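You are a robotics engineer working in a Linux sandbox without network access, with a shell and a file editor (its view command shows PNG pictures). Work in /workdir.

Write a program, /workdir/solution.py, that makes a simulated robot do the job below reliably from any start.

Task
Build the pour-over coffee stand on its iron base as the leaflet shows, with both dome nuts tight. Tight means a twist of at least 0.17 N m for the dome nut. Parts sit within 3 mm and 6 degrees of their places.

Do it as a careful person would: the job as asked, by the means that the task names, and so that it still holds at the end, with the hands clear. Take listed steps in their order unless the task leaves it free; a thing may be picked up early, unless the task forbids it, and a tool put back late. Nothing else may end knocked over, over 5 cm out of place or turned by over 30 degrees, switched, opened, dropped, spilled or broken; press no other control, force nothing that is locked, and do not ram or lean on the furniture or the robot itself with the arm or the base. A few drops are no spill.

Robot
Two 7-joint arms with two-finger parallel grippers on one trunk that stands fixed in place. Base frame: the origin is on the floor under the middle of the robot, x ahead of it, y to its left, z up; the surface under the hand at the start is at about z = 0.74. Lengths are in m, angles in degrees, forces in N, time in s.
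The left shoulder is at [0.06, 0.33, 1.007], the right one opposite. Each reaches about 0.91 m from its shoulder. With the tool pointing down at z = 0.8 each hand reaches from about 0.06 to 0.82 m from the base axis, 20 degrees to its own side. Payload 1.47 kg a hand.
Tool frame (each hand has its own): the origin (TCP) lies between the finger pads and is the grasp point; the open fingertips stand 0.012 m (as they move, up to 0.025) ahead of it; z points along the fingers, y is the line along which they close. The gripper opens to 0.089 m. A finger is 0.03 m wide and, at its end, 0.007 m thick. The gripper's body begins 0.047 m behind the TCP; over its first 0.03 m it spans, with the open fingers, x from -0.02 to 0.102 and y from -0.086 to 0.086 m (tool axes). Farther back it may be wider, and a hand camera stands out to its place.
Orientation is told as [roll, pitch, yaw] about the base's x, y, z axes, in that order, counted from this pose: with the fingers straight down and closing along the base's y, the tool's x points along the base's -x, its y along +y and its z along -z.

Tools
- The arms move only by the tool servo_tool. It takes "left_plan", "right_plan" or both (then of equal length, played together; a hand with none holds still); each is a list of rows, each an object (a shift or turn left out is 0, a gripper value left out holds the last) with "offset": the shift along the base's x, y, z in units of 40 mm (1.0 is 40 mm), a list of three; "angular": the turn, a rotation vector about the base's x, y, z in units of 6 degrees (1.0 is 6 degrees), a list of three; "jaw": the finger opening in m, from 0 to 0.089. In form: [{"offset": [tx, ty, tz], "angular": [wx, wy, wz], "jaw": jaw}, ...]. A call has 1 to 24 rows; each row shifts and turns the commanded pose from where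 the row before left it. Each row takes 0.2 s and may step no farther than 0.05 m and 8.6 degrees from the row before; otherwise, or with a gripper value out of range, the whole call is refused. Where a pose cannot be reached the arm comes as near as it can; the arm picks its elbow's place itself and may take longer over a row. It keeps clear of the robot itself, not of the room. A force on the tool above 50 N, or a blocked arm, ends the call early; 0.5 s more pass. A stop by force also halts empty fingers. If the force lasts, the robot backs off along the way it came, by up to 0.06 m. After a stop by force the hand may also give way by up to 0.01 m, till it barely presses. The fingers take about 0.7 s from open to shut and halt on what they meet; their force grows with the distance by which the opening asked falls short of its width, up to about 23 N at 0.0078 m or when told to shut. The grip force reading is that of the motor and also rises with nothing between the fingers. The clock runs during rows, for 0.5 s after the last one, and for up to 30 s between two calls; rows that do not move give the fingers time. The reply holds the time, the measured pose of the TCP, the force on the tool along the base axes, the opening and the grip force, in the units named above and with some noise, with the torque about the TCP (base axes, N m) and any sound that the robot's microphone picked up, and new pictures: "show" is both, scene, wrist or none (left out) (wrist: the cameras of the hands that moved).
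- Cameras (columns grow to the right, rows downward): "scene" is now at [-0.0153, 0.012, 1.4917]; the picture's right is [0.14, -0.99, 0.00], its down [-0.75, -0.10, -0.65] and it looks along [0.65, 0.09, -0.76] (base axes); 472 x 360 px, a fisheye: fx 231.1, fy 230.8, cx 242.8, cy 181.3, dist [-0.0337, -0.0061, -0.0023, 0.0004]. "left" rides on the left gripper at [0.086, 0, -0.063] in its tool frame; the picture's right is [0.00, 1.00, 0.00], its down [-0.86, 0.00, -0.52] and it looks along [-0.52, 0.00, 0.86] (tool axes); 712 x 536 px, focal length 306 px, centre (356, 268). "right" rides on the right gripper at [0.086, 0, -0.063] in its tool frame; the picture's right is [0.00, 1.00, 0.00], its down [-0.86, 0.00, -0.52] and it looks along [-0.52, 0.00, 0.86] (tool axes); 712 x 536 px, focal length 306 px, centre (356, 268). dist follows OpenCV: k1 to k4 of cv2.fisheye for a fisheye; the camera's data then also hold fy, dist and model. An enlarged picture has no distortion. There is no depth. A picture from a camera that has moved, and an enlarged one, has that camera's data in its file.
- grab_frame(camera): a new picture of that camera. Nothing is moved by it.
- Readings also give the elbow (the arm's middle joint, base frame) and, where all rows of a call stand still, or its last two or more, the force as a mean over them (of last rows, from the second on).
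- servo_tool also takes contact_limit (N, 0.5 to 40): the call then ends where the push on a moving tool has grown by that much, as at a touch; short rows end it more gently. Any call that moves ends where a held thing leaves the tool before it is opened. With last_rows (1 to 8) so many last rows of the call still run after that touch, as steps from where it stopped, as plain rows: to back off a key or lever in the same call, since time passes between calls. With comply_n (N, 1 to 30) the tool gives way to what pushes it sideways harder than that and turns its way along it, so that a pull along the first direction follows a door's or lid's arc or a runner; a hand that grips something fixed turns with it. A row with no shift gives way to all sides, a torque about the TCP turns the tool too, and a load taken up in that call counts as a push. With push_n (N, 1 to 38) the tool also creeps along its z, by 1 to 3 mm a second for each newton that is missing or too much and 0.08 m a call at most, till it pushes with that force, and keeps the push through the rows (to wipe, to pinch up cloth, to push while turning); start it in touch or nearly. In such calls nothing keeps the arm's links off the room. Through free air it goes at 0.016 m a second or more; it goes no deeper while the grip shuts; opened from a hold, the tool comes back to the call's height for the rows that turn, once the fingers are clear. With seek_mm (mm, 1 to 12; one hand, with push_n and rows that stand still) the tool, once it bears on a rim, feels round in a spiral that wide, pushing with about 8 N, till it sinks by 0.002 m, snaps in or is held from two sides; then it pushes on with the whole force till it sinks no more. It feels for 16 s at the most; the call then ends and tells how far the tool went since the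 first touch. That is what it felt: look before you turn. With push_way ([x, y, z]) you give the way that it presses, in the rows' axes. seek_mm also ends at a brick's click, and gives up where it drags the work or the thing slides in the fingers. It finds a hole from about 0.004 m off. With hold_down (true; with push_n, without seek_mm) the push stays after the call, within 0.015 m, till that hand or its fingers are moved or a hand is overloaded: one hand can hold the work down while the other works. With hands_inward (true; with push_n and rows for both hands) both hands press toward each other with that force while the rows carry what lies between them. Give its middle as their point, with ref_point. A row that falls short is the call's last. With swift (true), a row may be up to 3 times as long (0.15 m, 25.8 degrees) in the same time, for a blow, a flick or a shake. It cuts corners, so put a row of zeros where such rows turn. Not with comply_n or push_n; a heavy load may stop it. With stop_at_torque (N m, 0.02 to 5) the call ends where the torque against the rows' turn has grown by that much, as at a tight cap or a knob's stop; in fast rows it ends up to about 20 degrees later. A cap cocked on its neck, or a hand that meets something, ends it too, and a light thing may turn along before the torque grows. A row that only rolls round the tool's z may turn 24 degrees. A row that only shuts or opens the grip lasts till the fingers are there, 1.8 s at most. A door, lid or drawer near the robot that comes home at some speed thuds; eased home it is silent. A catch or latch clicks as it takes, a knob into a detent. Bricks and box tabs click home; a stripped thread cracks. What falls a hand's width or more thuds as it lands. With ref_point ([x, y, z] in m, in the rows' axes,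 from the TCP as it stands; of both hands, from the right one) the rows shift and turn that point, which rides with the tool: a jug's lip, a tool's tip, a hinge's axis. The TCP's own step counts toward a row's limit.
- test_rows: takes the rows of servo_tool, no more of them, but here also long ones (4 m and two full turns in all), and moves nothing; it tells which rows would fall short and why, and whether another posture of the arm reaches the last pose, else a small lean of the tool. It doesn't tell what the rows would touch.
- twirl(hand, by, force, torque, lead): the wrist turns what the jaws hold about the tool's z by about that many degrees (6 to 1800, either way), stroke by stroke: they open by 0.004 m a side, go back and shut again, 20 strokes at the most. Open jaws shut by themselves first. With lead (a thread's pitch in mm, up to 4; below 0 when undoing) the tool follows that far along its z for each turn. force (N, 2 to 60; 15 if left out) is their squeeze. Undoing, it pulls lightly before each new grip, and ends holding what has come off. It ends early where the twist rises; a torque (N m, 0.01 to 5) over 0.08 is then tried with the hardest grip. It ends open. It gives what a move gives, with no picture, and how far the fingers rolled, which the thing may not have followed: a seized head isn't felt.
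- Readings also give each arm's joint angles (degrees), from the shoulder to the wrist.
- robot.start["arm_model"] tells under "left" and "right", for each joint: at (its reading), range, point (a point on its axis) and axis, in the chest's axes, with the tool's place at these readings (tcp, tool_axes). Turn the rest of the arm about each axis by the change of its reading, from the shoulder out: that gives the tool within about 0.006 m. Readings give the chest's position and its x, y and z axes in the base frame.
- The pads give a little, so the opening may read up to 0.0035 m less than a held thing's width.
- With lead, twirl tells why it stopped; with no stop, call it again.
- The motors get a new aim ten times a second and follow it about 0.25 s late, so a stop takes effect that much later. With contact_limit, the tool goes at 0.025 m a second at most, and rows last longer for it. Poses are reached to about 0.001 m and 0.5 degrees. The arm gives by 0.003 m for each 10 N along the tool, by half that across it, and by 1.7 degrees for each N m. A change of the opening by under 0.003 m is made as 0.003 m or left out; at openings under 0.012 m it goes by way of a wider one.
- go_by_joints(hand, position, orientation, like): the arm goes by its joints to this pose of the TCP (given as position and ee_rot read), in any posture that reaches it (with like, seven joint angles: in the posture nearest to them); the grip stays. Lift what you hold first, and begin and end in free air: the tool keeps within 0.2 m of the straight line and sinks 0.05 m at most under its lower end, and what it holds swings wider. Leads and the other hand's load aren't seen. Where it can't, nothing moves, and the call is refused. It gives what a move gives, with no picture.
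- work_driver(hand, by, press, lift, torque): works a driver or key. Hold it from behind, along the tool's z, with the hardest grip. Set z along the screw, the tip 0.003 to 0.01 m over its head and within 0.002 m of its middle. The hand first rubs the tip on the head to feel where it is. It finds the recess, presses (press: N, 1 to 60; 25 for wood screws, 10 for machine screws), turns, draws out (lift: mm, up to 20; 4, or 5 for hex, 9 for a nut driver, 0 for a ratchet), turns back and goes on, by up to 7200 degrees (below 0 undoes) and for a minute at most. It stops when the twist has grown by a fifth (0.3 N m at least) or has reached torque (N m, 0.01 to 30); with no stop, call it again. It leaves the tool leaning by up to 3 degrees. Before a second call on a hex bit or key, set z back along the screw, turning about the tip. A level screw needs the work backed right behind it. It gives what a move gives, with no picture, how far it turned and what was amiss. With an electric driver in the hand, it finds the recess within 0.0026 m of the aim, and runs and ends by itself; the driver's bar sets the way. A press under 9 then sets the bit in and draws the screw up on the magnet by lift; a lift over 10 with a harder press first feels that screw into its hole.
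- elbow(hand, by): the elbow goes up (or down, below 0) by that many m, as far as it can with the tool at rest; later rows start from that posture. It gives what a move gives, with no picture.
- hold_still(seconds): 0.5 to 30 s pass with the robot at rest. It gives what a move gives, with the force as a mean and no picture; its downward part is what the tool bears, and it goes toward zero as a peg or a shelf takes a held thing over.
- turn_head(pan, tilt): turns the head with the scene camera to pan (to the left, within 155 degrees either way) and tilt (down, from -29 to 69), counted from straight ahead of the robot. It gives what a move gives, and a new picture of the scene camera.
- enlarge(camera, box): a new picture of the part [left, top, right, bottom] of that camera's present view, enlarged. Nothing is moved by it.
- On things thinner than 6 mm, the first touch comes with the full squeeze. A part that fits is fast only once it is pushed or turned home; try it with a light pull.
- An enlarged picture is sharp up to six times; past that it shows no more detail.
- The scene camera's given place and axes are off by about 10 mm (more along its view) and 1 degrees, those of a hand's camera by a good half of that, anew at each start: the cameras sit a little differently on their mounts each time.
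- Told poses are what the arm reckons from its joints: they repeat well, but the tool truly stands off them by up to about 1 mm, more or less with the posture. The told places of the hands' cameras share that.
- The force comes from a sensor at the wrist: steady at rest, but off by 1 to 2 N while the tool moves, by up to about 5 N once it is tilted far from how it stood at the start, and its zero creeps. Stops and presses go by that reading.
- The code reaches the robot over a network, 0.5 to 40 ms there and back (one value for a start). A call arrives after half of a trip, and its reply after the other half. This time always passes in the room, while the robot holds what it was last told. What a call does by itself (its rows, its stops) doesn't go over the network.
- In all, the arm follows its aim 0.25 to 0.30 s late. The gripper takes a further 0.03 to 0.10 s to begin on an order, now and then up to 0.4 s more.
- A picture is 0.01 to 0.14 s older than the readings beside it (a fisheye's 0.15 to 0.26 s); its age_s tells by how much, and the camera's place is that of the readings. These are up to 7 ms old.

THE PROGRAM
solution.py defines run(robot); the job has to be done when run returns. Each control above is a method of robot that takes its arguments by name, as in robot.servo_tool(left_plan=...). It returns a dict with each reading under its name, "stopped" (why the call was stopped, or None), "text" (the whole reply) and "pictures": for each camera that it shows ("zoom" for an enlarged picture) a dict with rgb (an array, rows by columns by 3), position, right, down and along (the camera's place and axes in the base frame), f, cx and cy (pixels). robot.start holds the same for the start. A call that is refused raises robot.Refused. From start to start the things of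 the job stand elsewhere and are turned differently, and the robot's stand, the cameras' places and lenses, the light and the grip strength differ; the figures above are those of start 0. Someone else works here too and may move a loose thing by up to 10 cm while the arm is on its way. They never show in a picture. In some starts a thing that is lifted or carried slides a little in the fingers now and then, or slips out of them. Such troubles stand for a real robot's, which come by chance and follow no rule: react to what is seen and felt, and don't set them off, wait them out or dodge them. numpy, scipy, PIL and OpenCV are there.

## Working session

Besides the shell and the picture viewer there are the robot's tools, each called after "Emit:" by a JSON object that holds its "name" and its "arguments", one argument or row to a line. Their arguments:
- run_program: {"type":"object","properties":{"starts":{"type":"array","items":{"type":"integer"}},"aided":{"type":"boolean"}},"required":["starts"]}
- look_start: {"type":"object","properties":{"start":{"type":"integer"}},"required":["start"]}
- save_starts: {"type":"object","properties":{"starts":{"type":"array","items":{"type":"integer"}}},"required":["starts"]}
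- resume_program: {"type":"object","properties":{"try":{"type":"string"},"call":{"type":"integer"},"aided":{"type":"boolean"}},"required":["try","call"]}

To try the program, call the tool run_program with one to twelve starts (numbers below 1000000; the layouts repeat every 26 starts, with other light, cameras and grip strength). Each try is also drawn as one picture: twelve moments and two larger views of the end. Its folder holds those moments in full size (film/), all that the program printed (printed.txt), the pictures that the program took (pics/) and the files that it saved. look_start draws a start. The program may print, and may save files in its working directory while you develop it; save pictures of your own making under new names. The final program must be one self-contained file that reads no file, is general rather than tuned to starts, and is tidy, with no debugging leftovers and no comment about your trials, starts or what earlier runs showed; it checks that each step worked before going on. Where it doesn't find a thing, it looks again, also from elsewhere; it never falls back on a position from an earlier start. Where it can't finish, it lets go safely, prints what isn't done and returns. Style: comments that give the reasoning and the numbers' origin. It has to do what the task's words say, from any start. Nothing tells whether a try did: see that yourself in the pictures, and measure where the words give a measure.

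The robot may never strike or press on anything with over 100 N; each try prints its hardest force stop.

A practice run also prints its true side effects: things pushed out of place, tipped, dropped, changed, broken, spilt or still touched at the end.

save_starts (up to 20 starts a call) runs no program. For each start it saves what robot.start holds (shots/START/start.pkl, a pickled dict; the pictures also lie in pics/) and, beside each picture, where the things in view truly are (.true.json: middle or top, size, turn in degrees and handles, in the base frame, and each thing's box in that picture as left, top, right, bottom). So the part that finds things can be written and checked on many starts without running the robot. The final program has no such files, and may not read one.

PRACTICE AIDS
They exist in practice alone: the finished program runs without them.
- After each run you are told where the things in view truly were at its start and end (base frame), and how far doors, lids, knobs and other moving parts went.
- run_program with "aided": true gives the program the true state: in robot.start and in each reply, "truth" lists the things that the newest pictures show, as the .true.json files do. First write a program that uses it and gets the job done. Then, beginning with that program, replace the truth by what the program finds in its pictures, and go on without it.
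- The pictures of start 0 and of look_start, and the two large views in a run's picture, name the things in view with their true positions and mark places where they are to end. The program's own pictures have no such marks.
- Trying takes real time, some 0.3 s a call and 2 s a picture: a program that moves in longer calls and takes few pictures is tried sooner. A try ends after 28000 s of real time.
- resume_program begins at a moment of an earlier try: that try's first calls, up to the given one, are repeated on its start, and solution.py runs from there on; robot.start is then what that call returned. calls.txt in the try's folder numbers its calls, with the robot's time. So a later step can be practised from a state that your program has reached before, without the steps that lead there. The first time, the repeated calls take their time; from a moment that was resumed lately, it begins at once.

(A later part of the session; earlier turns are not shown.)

Emit:
{"name": "run_program", "arguments": {
  "starts": [19,20,21,22,23,24,25]
}}

```text
start 19: the program ran to its end; ended at 781 s after 320 calls; force stops 0; side effects: none; picture: runs/037_start19/film.png
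truly, at the start (base frame, m): iron stand base middle [0.68, 0.036, 0.759], turned -90.0 degrees; walnut post middle [0.775, 0.09, 0.814], turned -90.0 degrees; walnut post middle [0.775, 0.03, 0.814], turned -90.0 degrees; glass beaker middle [0.752, 0.245, 0.786], turned 69.0 degrees; brass bridge middle [0.548, 0.004, 0.758], turned -84.0 degrees; teal dripper middle [0.609, -0.176, 0.773], turned 8.0 degrees; mesh filter middle [0.745, -0.155, 0.772], turned -78.0 degrees; dome nut middle [0.504, 0.24, 0.75], turned 8.0 degrees; dome nut middle [0.663, 0.239, 0.75], turned -56.0 degrees; crank grip middle [0.565, -0.288, 0.758], turned -90.0 degrees; bridge rest middle [0.548, 0.004, 0.747], turned -84.0 degrees; crank nut middle [0.645, -0.278, 0.749], turned -90.0 degrees; mill crank middle [0.565, -0.391, 0.751], turned -90.0 degrees; crank spacer middle [0.645, -0.335, 0.744], turned -90.0 degrees; grind setting ring middle [0.645, -0.4, 0.75], turned -90.0 degrees; spoked bearing ring middle [0.725, -0.298, 0.75], turned -90.0 degrees
truly, at the end (base frame, m): iron stand base middle [0.68, 0.036, 0.759], turned -90.0 degrees; walnut post middle [0.68, 0.112, 0.82], turned -92.0 degrees; walnut post middle [0.68, -0.04, 0.82], turned -92.0 degrees; glass beaker middle [0.68, 0.035, 0.8], turned 8.0 degrees; brass bridge middle [0.68, 0.036, 0.87], turned -90.0 degrees; teal dripper middle [0.68, 0.035, 0.895], turned 97.0 degrees; mesh filter middle [0.681, 0.037, 0.91], turned -80.0 degrees; dome nut middle [0.68, -0.04, 0.884], turned -65.0 degrees; dome nut middle [0.68, 0.112, 0.884], turned -82.0 degrees; brown carton back bottom flap middle [0.436, 0.67, 0.751], turned to 0.0 degrees (shut 90.0, open 0.0); brown carton back wall middle [0.525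, 0.67, 0.751], turned to 178.0 degrees (shut 90.0, open 0.0); brown carton front bottom flap middle [0.436, 0.81, 0.742], turned to 0.0 degrees (shut 90.0, open 0.0); ring burr middle [0.56, -0.628, 0.75], turned -90.0 degrees; brown carton left bottom flap middle [0.44, 0.84, 0.748], turned to 0.0 degrees (shut 90.0, open 0.0); grounds drawer middle [0.597, -0.725, 0.762], turned -90.0 degrees; brown carton back top flap middle [0.614, 0.67, 0.751], turned to 0.0 degrees (shut 90.0, open 0.0)
truly, parts that move: brown carton back bottom flap turns from 90 (shut) to 0 (open) degrees: 0 at the start, 0 to 0 on the way, 0 at the end; brown carton right bottom flap turns from 90 (shut) to 0 (open) degrees: -0 at the start, -0 to -0 on the way, -0 at the end; brown carton back wall turns from 90 (shut) to 0 (open) degrees: 178 at the start, 178 to 178 on the way, 178 at the end; brown carton right wall turns from 90 (shut) to 0 (open) degrees: 2 at the start, 2 to 2 on the way, 2 at the end; brown carton front bottom flap turns from 90 (shut) to 0 (open) degrees: 0 at the start, 0 to 0 on the way, 0 at the end; brown carton left bottom flap turns from 90 (shut) to 0 (open) degrees: 0 at the start, 0 to 0 on the way, 0 at the end; brown carton right top flap turns from 90 (shut) to 0 (open) degrees: -0 at the start, -0 to -0 on the way, -0 at the end; brown carton back top flap turns from 90 (shut) to 0 (open) degrees: 0 at the start, 0 to 0 on the way, 0 at the end
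The stand is built.

start 20: the program ran to its end; ended at 736 s after 299 calls; force stops 0; side effects: none; picture: runs/037_start20/film.png
truly, at the start (base frame, m): iron stand base middle [0.651, 0.012, 0.759], turned -95.0 degrees; walnut post middle [0.772, 0.088, 0.814], turned -91.0 degrees; walnut post middle [0.771, 0.028, 0.814], turned -91.0 degrees; glass beaker middle [0.491, 0.204, 0.786], turned 88.0 degrees; brass bridge middle [0.53, -0.004, 0.758], turned -95.0 degrees; teal dripper middle [0.394, -0.072, 0.773], turned -80.0 degrees; mesh filter middle [0.706, -0.174, 0.772], turned -3.0 degrees; dome nut middle [0.629, 0.241, 0.75], turned 20.0 degrees; dome nut middle [0.43, 0.128, 0.75], turned 102.0 degrees; bridge rest middle [0.53, -0.004, 0.747], turned -95.0 degrees; red tape gun middle [0.569, 0.454, 0.769], turned 10.0 degrees; crank grip middle [0.565, -0.288, 0.758], turned -90.0 degrees; post holder middle [0.771, 0.058, 0.756], turned -91.0 degrees; crank nut middle [0.645, -0.278, 0.749], turned -90.0 degrees; mill crank middle [0.565, -0.391, 0.751], turned -90.0 degrees; crank spacer middle [0.645, -0.335, 0.744], turned -90.0 degrees
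truly, at the end (base frame, m): iron stand base middle [0.651, 0.012, 0.759], turned -95.0 degrees; walnut post middle [0.658, 0.087, 0.82], turned -97.0 degrees; walnut post middle [0.645, -0.064, 0.82], turned -96.0 degrees; glass beaker middle [0.652, 0.012, 0.8], turned 99.0 degrees; brass bridge middle [0.651, 0.012, 0.87], turned -95.0 degrees; teal dripper middle [0.651, 0.011, 0.895], turned -23.0 degrees; mesh filter middle [0.653, 0.012, 0.91], turned 24.0 degrees; dome nut middle [0.658, 0.087, 0.884], turned -8.0 degrees; dome nut middle [0.645, -0.064, 0.884], turned 59.0 degrees; brown carton back bottom flap middle [0.436, 0.67, 0.751], turned to 0.0 degrees (shut 90.0, open 0.0); brown carton back wall middle [0.525, 0.67, 0.751], turned to 178.0 degrees (shut 90.0, open 0.0); brown carton front bottom flap middle [0.436, 0.81, 0.742], turned to 0.0 degrees (shut 90.0, open 0.0); ring burr middle [0.56, -0.628, 0.75], turned -90.0 degrees; brown carton left bottom flap middle [0.44, 0.84, 0.748], turned to 0.0 degrees (shut 90.0, open 0.0); grounds drawer middle [0.597, -0.725, 0.762], turned -90.0 degrees; brown carton back top flap middle [0.614, 0.67, 0.751], turned to 0.0 degrees (shut 90.0, open 0.0)
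truly, parts that move: brown carton back bottom flap turns from 90 (shut) to 0 (open) degrees: 0 at the start, 0 to 0 on the way, 0 at the end; brown carton right bottom flap turns from 90 (shut) to 0 (open) degrees: -0 at the start, -0 to -0 on the way, -0 at the end; brown carton back wall turns from 90 (shut) to 0 (open) degrees: 178 at the start, 178 to 178 on the way, 178 at the end; brown carton front bottom flap turns from 90 (shut) to 0 (open) degrees: 0 at the start, 0 to 0 on the way, 0 at the end; brown carton left bottom flap turns from 90 (shut) to 0 (open) degrees: 0 at the start, 0 to 0 on the way, 0 at the end; brown carton back top flap turns from 90 (shut) to 0 (open) degrees: 0 at the start, 0 to 0 on the way, 0 at the end; brown carton right top flap turns from 90 (shut) to 0 (open) degrees: -0 at the start, -0 to -0 on the way, -0 at the end; brown carton right wall turns from 90 (shut) to 0 (open) degrees: 2 at the start, 2 to 2 on the way, 2 at the end
The stand is built.

start 21: the program ran to its end; ended at 736 s after 300 calls; force stops 0; side effects: none; picture: runs/037_start21/film.png
truly, at the start (base frame, m): iron stand base middle [0.66, -0.085, 0.759], turned -90.0 degrees; walnut post middle [0.761, -0.073, 0.814], turned -77.0 degrees; walnut post middle [0.774, -0.132, 0.814], turned -77.0 degrees; glass beaker middle [0.626, 0.084, 0.786], turned -105.0 degrees; brass bridge middle [0.52, -0.082, 0.758], turned -89.0 degrees; teal dripper middle [0.604, -0.263, 0.773], turned -38.0 degrees; mesh filter middle [0.734, -0.279, 0.772], turned -91.0 degrees; dome nut middle [0.541, 0.195, 0.75], turned 158.0 degrees; dome nut middle [0.499, 0.065, 0.75], turned -4.0 degrees; bridge rest middle [0.52, -0.082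, 0.747], turned -89.0 degrees; crank grip middle [0.565, -0.388, 0.758], turned -90.0 degrees; red tape gun middle [0.569, 0.354, 0.769], turned 10.0 degrees; crank nut middle [0.645, -0.378, 0.749], turned -90.0 degrees; mill crank middle [0.565, -0.491, 0.751], turned -90.0 degrees; crank spacer middle [0.645, -0.435, 0.744], turned -90.0 degrees
truly, at the end (base frame, m): iron stand base middle [0.66, -0.085, 0.759], turned -90.0 degrees; walnut post middle [0.66, -0.161, 0.82], turned -92.0 degrees; walnut post middle [0.66, -0.009, 0.82], turned -92.0 degrees; glass beaker middle [0.661, -0.085, 0.8], turned -105.0 degrees; brass bridge middle [0.66, -0.085, 0.87], turned -90.0 degrees; teal dripper middle [0.66, -0.084, 0.895], turned -39.0 degrees; mesh filter middle [0.66, -0.086, 0.91], turned -49.0 degrees; dome nut middle [0.66, -0.009, 0.884], turned 162.0 degrees; dome nut middle [0.66, -0.161, 0.884], turned -57.0 degrees; brown carton back bottom flap middle [0.436, 0.57, 0.751], turned to 0.0 degrees (shut 90.0, open 0.0); brown carton front bottom flap middle [0.436, 0.71, 0.742], turned to 0.0 degrees (shut 90.0, open 0.0); brown carton left bottom flap middle [0.44, 0.74, 0.748], turned to 0.0 degrees (shut 90.0, open 0.0); brown carton back wall middle [0.525, 0.57, 0.751], turned to 178.0 degrees (shut 90.0, open 0.0); brown carton left wall middle [0.525, 0.74, 0.748], turned to 2.0 degrees (shut 90.0, open 0.0); ring burr middle [0.56, -0.728, 0.75], turned -90.0 degrees; mill crank middle [0.565, -0.491, 0.751], turned -90.0 degrees
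truly, parts that move: brown carton back top flap turns from 90 (shut) to 0 (open) degrees: 0 at the start, 0 to 0 on the way, 0 at the end; brown carton right top flap turns from 90 (shut) to 0 (open) degrees: -0 at the start, -0 to -0 on the way, -0 at the end; brown carton right wall turns from 90 (shut) to 0 (open) degrees: 2 at the start, 2 to 2 on the way, 2 at the end; brown carton back bottom flap turns from 90 (shut) to 0 (open) degrees: 0 at the start, 0 to 0 on the way, 0 at the end; brown carton right bottom flap turns from 90 (shut) to 0 (open) degrees: -0 at the start, -0 to -0 on the way, -0 at the end; brown carton front bottom flap turns from 90 (shut) to 0 (open) degrees: 0 at the start, 0 to 0 on the way, 0 at the end; brown carton left bottom flap turns from 90 (shut) to 0 (open) degrees: 0 at the start, 0 to 0 on the way, 0 at the end; brown carton back wall turns from 90 (shut) to 0 (open) degrees: 178 at the start, 178 to 178 on the way, 178 at the end
The stand is built.

start 22: the program ran to its end; ended at 734 s after 301 calls; force stops 0; side effects: none; picture: runs/037_start22/film.png
truly, at the start (base frame, m): iron stand base middle [0.667, -0.048, 0.759], turned -93.0 degrees; walnut post middle [0.783, 0.0, 0.814], turned -94.0 degrees; walnut post middle [0.779, -0.06, 0.814], turned -94.0 degrees; glass beaker middle [0.699, 0.118, 0.786], turned 117.0 degrees; brass bridge middle [0.557, -0.081, 0.758], turned -90.0 degrees; teal dripper middle [0.519, -0.275, 0.773], turned 106.0 degrees; mesh filter middle [0.719, -0.261, 0.772], turned 143.0 degrees; dome nut middle [0.477, -0.068, 0.75], turned -88.0 degrees; dome nut middle [0.739, 0.192, 0.75], turned -111.0 degrees; bridge rest middle [0.557, -0.081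, 0.747], turned -90.0 degrees; red tape gun middle [0.569, 0.354, 0.769], turned 10.0 degrees; crank grip middle [0.565, -0.388, 0.758], turned -90.0 degrees; crank nut middle [0.645, -0.378, 0.749], turned -90.0 degrees
truly, at the end (base frame, m): iron stand base middle [0.667, -0.048, 0.759], turned -93.0 degrees; walnut post middle [0.671, 0.027, 0.82], turned -95.0 degrees; walnut post middle [0.663, -0.124, 0.82], turned -94.0 degrees; glass beaker middle [0.667, -0.048, 0.8], turned 102.0 degrees; brass bridge middle [0.666, -0.048, 0.87], turned -93.0 degrees; teal dripper middle [0.666, -0.048, 0.895], turned 148.0 degrees; mesh filter middle [0.666, -0.048, 0.91], turned 138.0 degrees; dome nut middle [0.663, -0.124, 0.884], turned -102.0 degrees; dome nut middle [0.671, 0.027, 0.884], turned -106.0 degrees; brown carton back bottom flap middle [0.436, 0.57, 0.751], turned to 0.0 degrees (shut 90.0, open 0.0); brown carton front bottom flap middle [0.436, 0.71, 0.742], turned to 0.0 degrees (shut 90.0, open 0.0); brown carton left bottom flap middle [0.44, 0.74, 0.748], turned to 0.0 degrees (shut 90.0, open 0.0); brown carton back wall middle [0.525, 0.57, 0.751], turned to 178.0 degrees (shut 90.0, open 0.0); brown carton left wall middle [0.525, 0.74, 0.748], turned to 2.0 degrees (shut 90.0, open 0.0); ring burr middle [0.56, -0.728, 0.75], turned -90.0 degrees; mill crank middle [0.565, -0.491, 0.751], turned -90.0 degrees
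truly, parts that move: brown carton right top flap turns from 90 (shut) to 0 (open) degrees: -0 at the start, -0 to -0 on the way, -0 at the end; brown carton right wall turns from 90 (shut) to 0 (open) degrees: 2 at the start, 2 to 2 on the way, 2 at the end; brown carton back top flap turns from 90 (shut) to 0 (open) degrees: 0 at the start, 0 to 0 on the way, 0 at the end; brown carton back bottom flap turns from 90 (shut) to 0 (open) degrees: 0 at the start, 0 to 0 on the way, 0 at the end; brown carton right bottom flap turns from 90 (shut) to 0 (open) degrees: -0 at the start, -0 to -0 on the way, -0 at the end; brown carton front bottom flap turns from 90 (shut) to 0 (open) degrees: 0 at the start, 0 to 0 on the way, 0 at the end; brown carton left bottom flap turns from 90 (shut) to 0 (open) degrees: 0 at the start, 0 to 0 on the way, 0 at the end; brown carton back wall turns from 90 (shut) to 0 (open) degrees: 178 at the start, 178 to 178 on the way, 178 at the end
The stand is built.

start 23: the program ran to its end; ended at 740 s after 301 calls; force stops 0; side effects: none; picture: runs/037_start23/film.png
truly, at the start (base frame, m): iron stand base middle [0.659, -0.032, 0.759], turned -98.0 degrees; walnut post middle [0.773, -0.002, 0.814], turned -94.0 degrees; walnut post middle [0.769, -0.062, 0.814], turned -94.0 degrees; glass beaker middle [0.637, 0.175, 0.786], turned -141.0 degrees; brass bridge middle [0.528, -0.051, 0.758], turned -87.0 degrees; teal dripper middle [0.609, -0.239, 0.773], turned -19.0 degrees; mesh filter middle [0.734, -0.21, 0.772], turned -89.0 degrees; dome nut middle [0.73, 0.234, 0.75], turned -173.0 degrees; dome nut middle [0.454, -0.192, 0.75], turned -74.0 degrees; crank grip middle [0.565, -0.338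, 0.758], turned -90.0 degrees; mill crank middle [0.565, -0.441, 0.751], turned -90.0 degrees; crank nut middle [0.645, -0.328, 0.749], turned -90.0 degrees; crank spacer middle [0.645, -0.385, 0.744], turned -90.0 degrees; grind setting ring middle [0.645, -0.45, 0.75], turned -90.0 degrees; spoked bearing ring middle [0.725, -0.348, 0.75], turned -90.0 degrees; copper hopper middle [0.735, -0.44, 0.767], turned -90.0 degrees
truly, at the end (base frame, m): iron stand base middle [0.659, -0.032, 0.759], turned -98.0 degrees; walnut post middle [0.669, 0.043, 0.82], turned -100.0 degrees; walnut post middle [0.649, -0.108, 0.82], turned 171.0 degrees; glass beaker middle [0.659, -0.032, 0.8], turned 166.0 degrees; brass bridge middle [0.659, -0.033, 0.87], turned -97.0 degrees; teal dripper middle [0.659, -0.033, 0.895], turned 33.0 degrees; mesh filter middle [0.659, -0.034, 0.91], turned -65.0 degrees; dome nut middle [0.669, 0.043, 0.884], turned -176.0 degrees; dome nut middle [0.649, -0.108, 0.884], turned -46.0 degrees; brown carton back bottom flap middle [0.436, 0.62, 0.751], turned to 0.0 degrees (shut 90.0, open 0.0); brown carton front bottom flap middle [0.436, 0.76, 0.742], turned to 0.0 degrees (shut 90.0, open 0.0); brown carton back wall middle [0.525, 0.62, 0.751], turned to 178.0 degrees (shut 90.0, open 0.0); brown carton left bottom flap middle [0.44, 0.79, 0.748], turned to 0.0 degrees (shut 90.0, open 0.0); ring burr middle [0.56, -0.678, 0.75], turned -90.0 degrees; brown carton left wall middle [0.525, 0.79, 0.748], turned to 2.0 degrees (shut 90.0, open 0.0); brown carton back top flap middle [0.614, 0.62, 0.751], turned to 0.0 degrees (shut 90.0, open 0.0)
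truly, parts that move: brown carton back bottom flap turns from 90 (shut) to 0 (open) degrees: 0 at the start, 0 to 0 on the way, 0 at the end; brown carton right bottom flap turns from 90 (shut) to 0 (open) degrees: -0 at the start, -0 to -0 on the way, -0 at the end; brown carton front bottom flap turns from 90 (shut) to 0 (open) degrees: 0 at the start, 0 to 0 on the way, 0 at the end; brown carton back wall turns from 90 (shut) to 0 (open) degrees: 178 at the start, 178 to 178 on the way, 178 at the end; brown carton left bottom flap turns from 90 (shut) to 0 (open) degrees: 0 at the start, 0 to 0 on the way, 0 at the end; brown carton right wall turns from 90 (shut) to 0 (open) degrees: 2 at the start, 2 to 2 on the way, 2 at the end; brown carton right top flap turns from 90 (shut) to 0 (open) degrees: -0 at the start, -0 to -0 on the way, -0 at the end; brown carton left wall turns from 90 (shut) to 0 (open) degrees: 2 at the start, 2 to 2 on the way, 2 at the end
The stand is built.

start 24: the program ran to its end; ended at 738 s after 299 calls; force stops 0; side effects: none; picture: runs/037_start24/film.png
truly, at the start (base frame, m): iron stand base middle [0.679, 0.028, 0.759], turned -90.0 degrees; walnut post middle [0.782, 0.096, 0.814], turned -96.0 degrees; walnut post middle [0.776, 0.036, 0.814], turned -96.0 degrees; glass beaker middle [0.438, 0.097, 0.786], turned -3.0 degrees; brass bridge middle [0.556, -0.007, 0.758], turned -93.0 degrees; teal dripper middle [0.537, -0.171, 0.773], turned 70.0 degrees; mesh filter middle [0.693, -0.187, 0.772], turned -172.0 degrees; dome nut middle [0.641, 0.277, 0.75], turned -79.0 degrees; dome nut middle [0.589, 0.123, 0.75], turned 125.0 degrees; crank grip middle [0.565, -0.288, 0.758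], turned -90.0 degrees; crank nut middle [0.645, -0.278, 0.749], turned -90.0 degrees; mill crank middle [0.565, -0.391, 0.751], turned -90.0 degrees; crank spacer middle [0.645, -0.335, 0.744], turned -90.0 degrees; grind setting ring middle [0.645, -0.4, 0.75], turned -90.0 degrees; bridge rest middle [0.556, -0.007, 0.747], turned -93.0 degrees; spoked bearing ring middle [0.725, -0.298, 0.75], turned -90.0 degrees
truly, at the end (base frame, m): iron stand base middle [0.679, 0.028, 0.759], turned -90.0 degrees; walnut post middle [0.68, 0.104, 0.82], turned -93.0 degrees; walnut post middle [0.679, -0.047, 0.82], turned -92.0 degrees; glass beaker middle [0.68, 0.028, 0.8], turned -30.0 degrees; brass bridge middle [0.679, 0.029, 0.87], turned -90.0 degrees; teal dripper middle [0.678, 0.029, 0.895], turned 116.0 degrees; mesh filter middle [0.677, 0.029, 0.91], turned -175.0 degrees; dome nut middle [0.68, 0.104, 0.884], turned -86.0 degrees; dome nut middle [0.679, -0.047, 0.884], turned 86.0 degrees; brown carton back bottom flap middle [0.436, 0.67, 0.751], turned to 0.0 degrees (shut 90.0, open 0.0); brown carton back wall middle [0.525, 0.67, 0.751], turned to 178.0 degrees (shut 90.0, open 0.0); brown carton front bottom flap middle [0.436, 0.81, 0.742], turned to 0.0 degrees (shut 90.0, open 0.0); ring burr middle [0.56, -0.628, 0.75], turned -90.0 degrees; brown carton left bottom flap middle [0.44, 0.84, 0.748], turned to 0.0 degrees (shut 90.0, open 0.0); grounds drawer middle [0.597, -0.725, 0.762], turned -90.0 degrees; brown carton back top flap middle [0.614, 0.67, 0.751], turned to 0.0 degrees (shut 90.0, open 0.0)
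truly, parts that move: brown carton back bottom flap turns from 90 (shut) to 0 (open) degrees: 0 at the start, 0 to 0 on the way, 0 at the end; brown carton back wall turns from 90 (shut) to 0 (open) degrees: 178 at the start, 178 to 178 on the way, 178 at the end; brown carton front bottom flap turns from 90 (shut) to 0 (open) degrees: 0 at the start, 0 to 0 on the way, 0 at the end; brown carton left bottom flap turns from 90 (shut) to 0 (open) degrees: 0 at the start, 0 to 0 on the way, 0 at the end; brown carton back top flap turns from 90 (shut) to 0 (open) degrees: 0 at the start, 0 to 0 on the way, 0 at the end; brown carton right top flap turns from 90 (shut) to 0 (open) degrees: -0 at the start, -0 to -0 on the way, -0 at the end; brown carton right wall turns from 90 (shut) to 0 (open) degrees: 2 at the start, 2 to 2 on the way, 2 at the end; brown carton right bottom flap turns from 90 (shut) to 0 (open) degrees: -0 at the start, -0 to -0 on the way, -0 at the end
The stand is built.

start 25: the program ran to its end; ended at 748 s after 299 calls; force stops 0; side effects: none; picture: runs/037_start25/film.png
truly, at the start (base frame, m): iron stand base middle [0.653, 0.02, 0.759], turned -96.0 degrees; walnut post middle [0.757, 0.073, 0.814], turned -89.0 degrees; walnut post middle [0.758, 0.013, 0.814], turned -89.0 degrees; glass beaker middle [0.669, 0.267, 0.786], turned 60.0 degrees; brass bridge middle [0.542, 0.015, 0.758], turned -90.0 degrees; teal dripper middle [0.605, -0.165, 0.773], turned 149.0 degrees; mesh filter middle [0.747, -0.187, 0.772], turned -83.0 degrees; dome nut middle [0.55, 0.134, 0.75], turned -146.0 degrees; dome nut middle [0.459, -0.032, 0.75], turned 72.0 degrees; crank grip middle [0.565, -0.288, 0.758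], turned -90.0 degrees; bridge rest middle [0.542, 0.015, 0.747], turned -90.0 degrees; crank nut middle [0.645, -0.278, 0.749], turned -90.0 degrees; mill crank middle [0.565, -0.391, 0.751], turned -90.0 degrees; crank spacer middle [0.645, -0.335, 0.744], turned -90.0 degrees; red tape gun middle [0.569, 0.454, 0.769], turned 10.0 degrees; grind setting ring middle [0.645, -0.4, 0.75], turned -90.0 degrees
truly, at the end (base frame, m): iron stand base middle [0.653, 0.02, 0.759], turned -96.0 degrees; walnut post middle [0.646, -0.056, 0.82], turned -8.0 degrees; walnut post middle [0.661, 0.095, 0.82], turned -98.0 degrees; glass beaker middle [0.654, 0.02, 0.8], turned -6.0 degrees; brass bridge middle [0.653, 0.02, 0.87], turned -96.0 degrees; teal dripper middle [0.653, 0.02, 0.895], turned 171.0 degrees; mesh filter middle [0.653, 0.021, 0.91], turned -58.0 degrees; dome nut middle [0.646, -0.056, 0.884], turned 169.0 degrees; dome nut middle [0.661, 0.095, 0.884], turned 73.0 degrees; brown carton back bottom flap middle [0.436, 0.67, 0.751], turned to 0.0 degrees (shut 90.0, open 0.0); brown carton back wall middle [0.525, 0.67, 0.751], turned to 178.0 degrees (shut 90.0, open 0.0); brown carton front bottom flap middle [0.436, 0.81, 0.742], turned to 0.0 degrees (shut 90.0, open 0.0); ring burr middle [0.56, -0.628, 0.75], turned -90.0 degrees; brown carton left bottom flap middle [0.44, 0.84, 0.748], turned to 0.0 degrees (shut 90.0, open 0.0); grounds drawer middle [0.597, -0.725, 0.762], turned -90.0 degrees; brown carton back top flap middle [0.614, 0.67, 0.751], turned to 0.0 degrees (shut 90.0, open 0.0)
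truly, parts that move: brown carton back bottom flap turns from 90 (shut) to 0 (open) degrees: 0 at the start, 0 to 0 on the way, 0 at the end; brown carton right bottom flap turns from 90 (shut) to 0 (open) degrees: -0 at the start, -0 to -0 on the way, -0 at the end; brown carton back wall turns from 90 (shut) to 0 (open) degrees: 178 at the start, 178 to 178 on the way, 178 at the end; brown carton front bottom flap turns from 90 (shut) to 0 (open) degrees: 0 at the start, 0 to 0 on the way, 0 at the end; brown carton left bottom flap turns from 90 (shut) to 0 (open) degrees: 0 at the start, 0 to 0 on the way, 0 at the end; brown carton right top flap turns from 90 (shut) to 0 (open) degrees: -0 at the start, -0 to -0 on the way, -0 at the end; brown carton right wall turns from 90 (shut) to 0 (open) degrees: 2 at the start, 2 to 2 on the way, 2 at the end; brown carton back top flap turns from 90 (shut) to 0 (open) degrees: 0 at the start, 0 to 0 on the way, 0 at the end
The stand is built.
```

View /workdir/runs/037_start19/film.png

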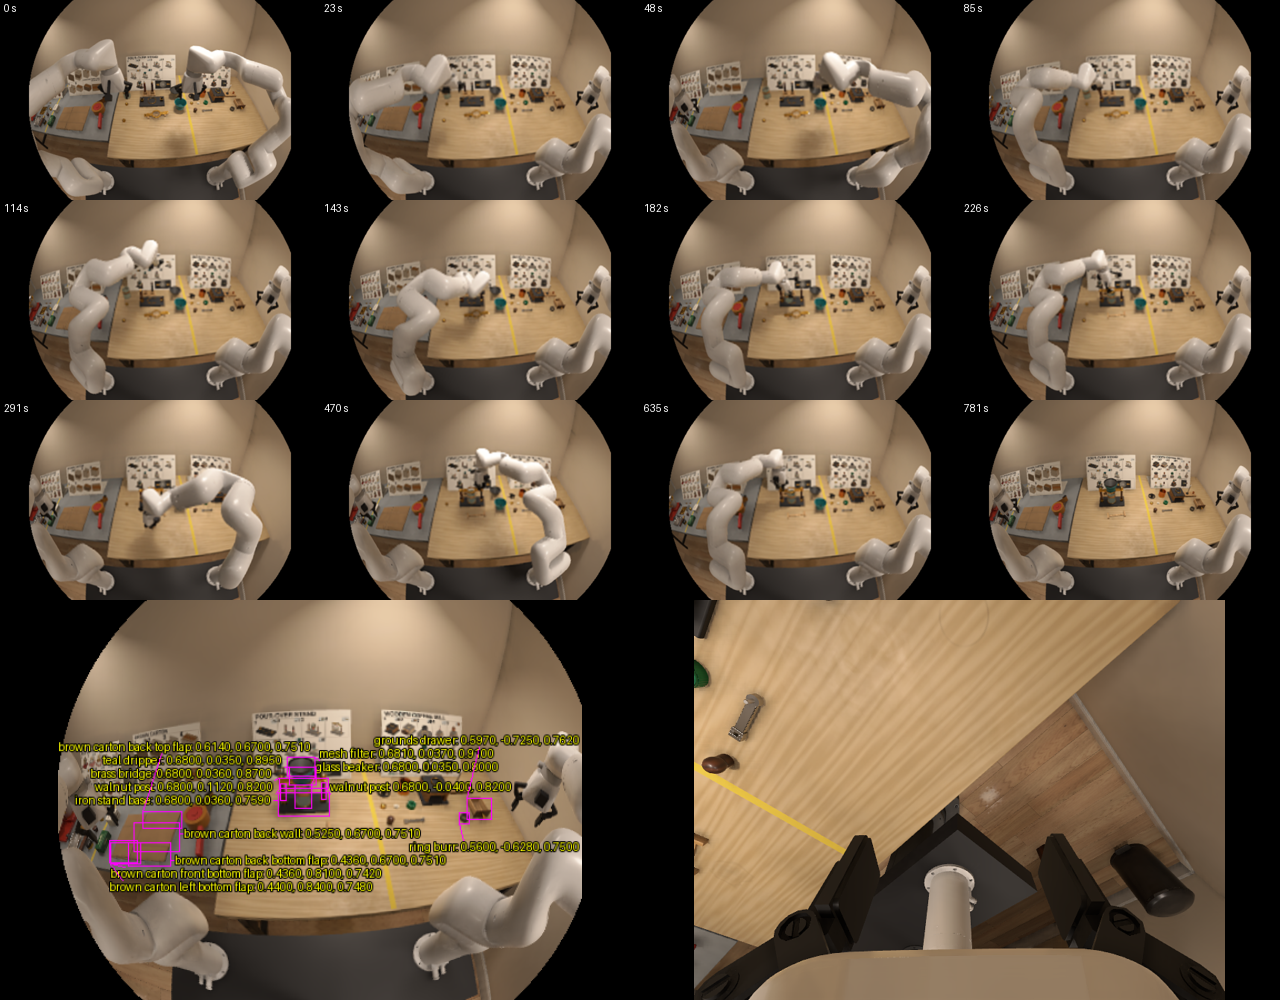

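```bash
cd /workdir; ls runs/037_start19; for r in runs/037*; do echo $r; grep -i twirl $r/calls.txt | cut -c1-260; done | head -70
```

```text
calls.txt
film
film.png
pics
printed.txt
solution.py
runs/037_start19
208 341.6 s twirl
210 382.2 s twirl
212 431.4 s twirl
214 469.8 s twirl
243 546.0 s twirl
245 586.1 s twirl
247 634.9 s twirl
249 671.8 s twirl
runs/037_start20
187 297.8 s twirl
189 337.5 s twirl
191 385.6 s twirl
193 431.6 s twirl
222 506.8 s twirl
224 546.7 s twirl
226 594.5 s twirl
228 632.3 s twirl
runs/037_start21
187 293.2 s twirl
189 333.1 s twirl
191 381.5 s twirl
193 427.8 s twirl
223 506.4 s twirl
225 546.0 s twirl
227 593.9 s twirl
229 631.9 s twirl
runs/037_start22
189 293.2 s twirl
191 333.8 s twirl
193 373.1 s twirl
195 417.8 s twirl
224 494.6 s twirl
226 534.9 s twirl
228 583.1 s twirl
230 628.4 s twirl
runs/037_start23
189 304.9 s twirl
191 345.2 s twirl
193 385.5 s twirl
195 429.7 s twirl
224 506.1 s twirl
226 546.3 s twirl
228 594.9 s twirl
230 633.9 s twirl
runs/037_start24
187 298.7 s twirl
189 340.2 s twirl
191 389.1 s twirl
193 427.7 s twirl
222 502.6 s twirl
224 543.5 s twirl
226 591.7 s twirl
228 630.8 s twirl
runs/037_start25
188 303.6 s twirl
190 344.1 s twirl
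192 392.4 s twirl
194 430.2 s twirl
223 511.4 s twirl
225 551.8 s twirl
227 600.4 s twirl
229 646.3 s twirl
```

```bash
cd /workdir; rm -rf runs/037*/pics
```

```text
(no output)
```

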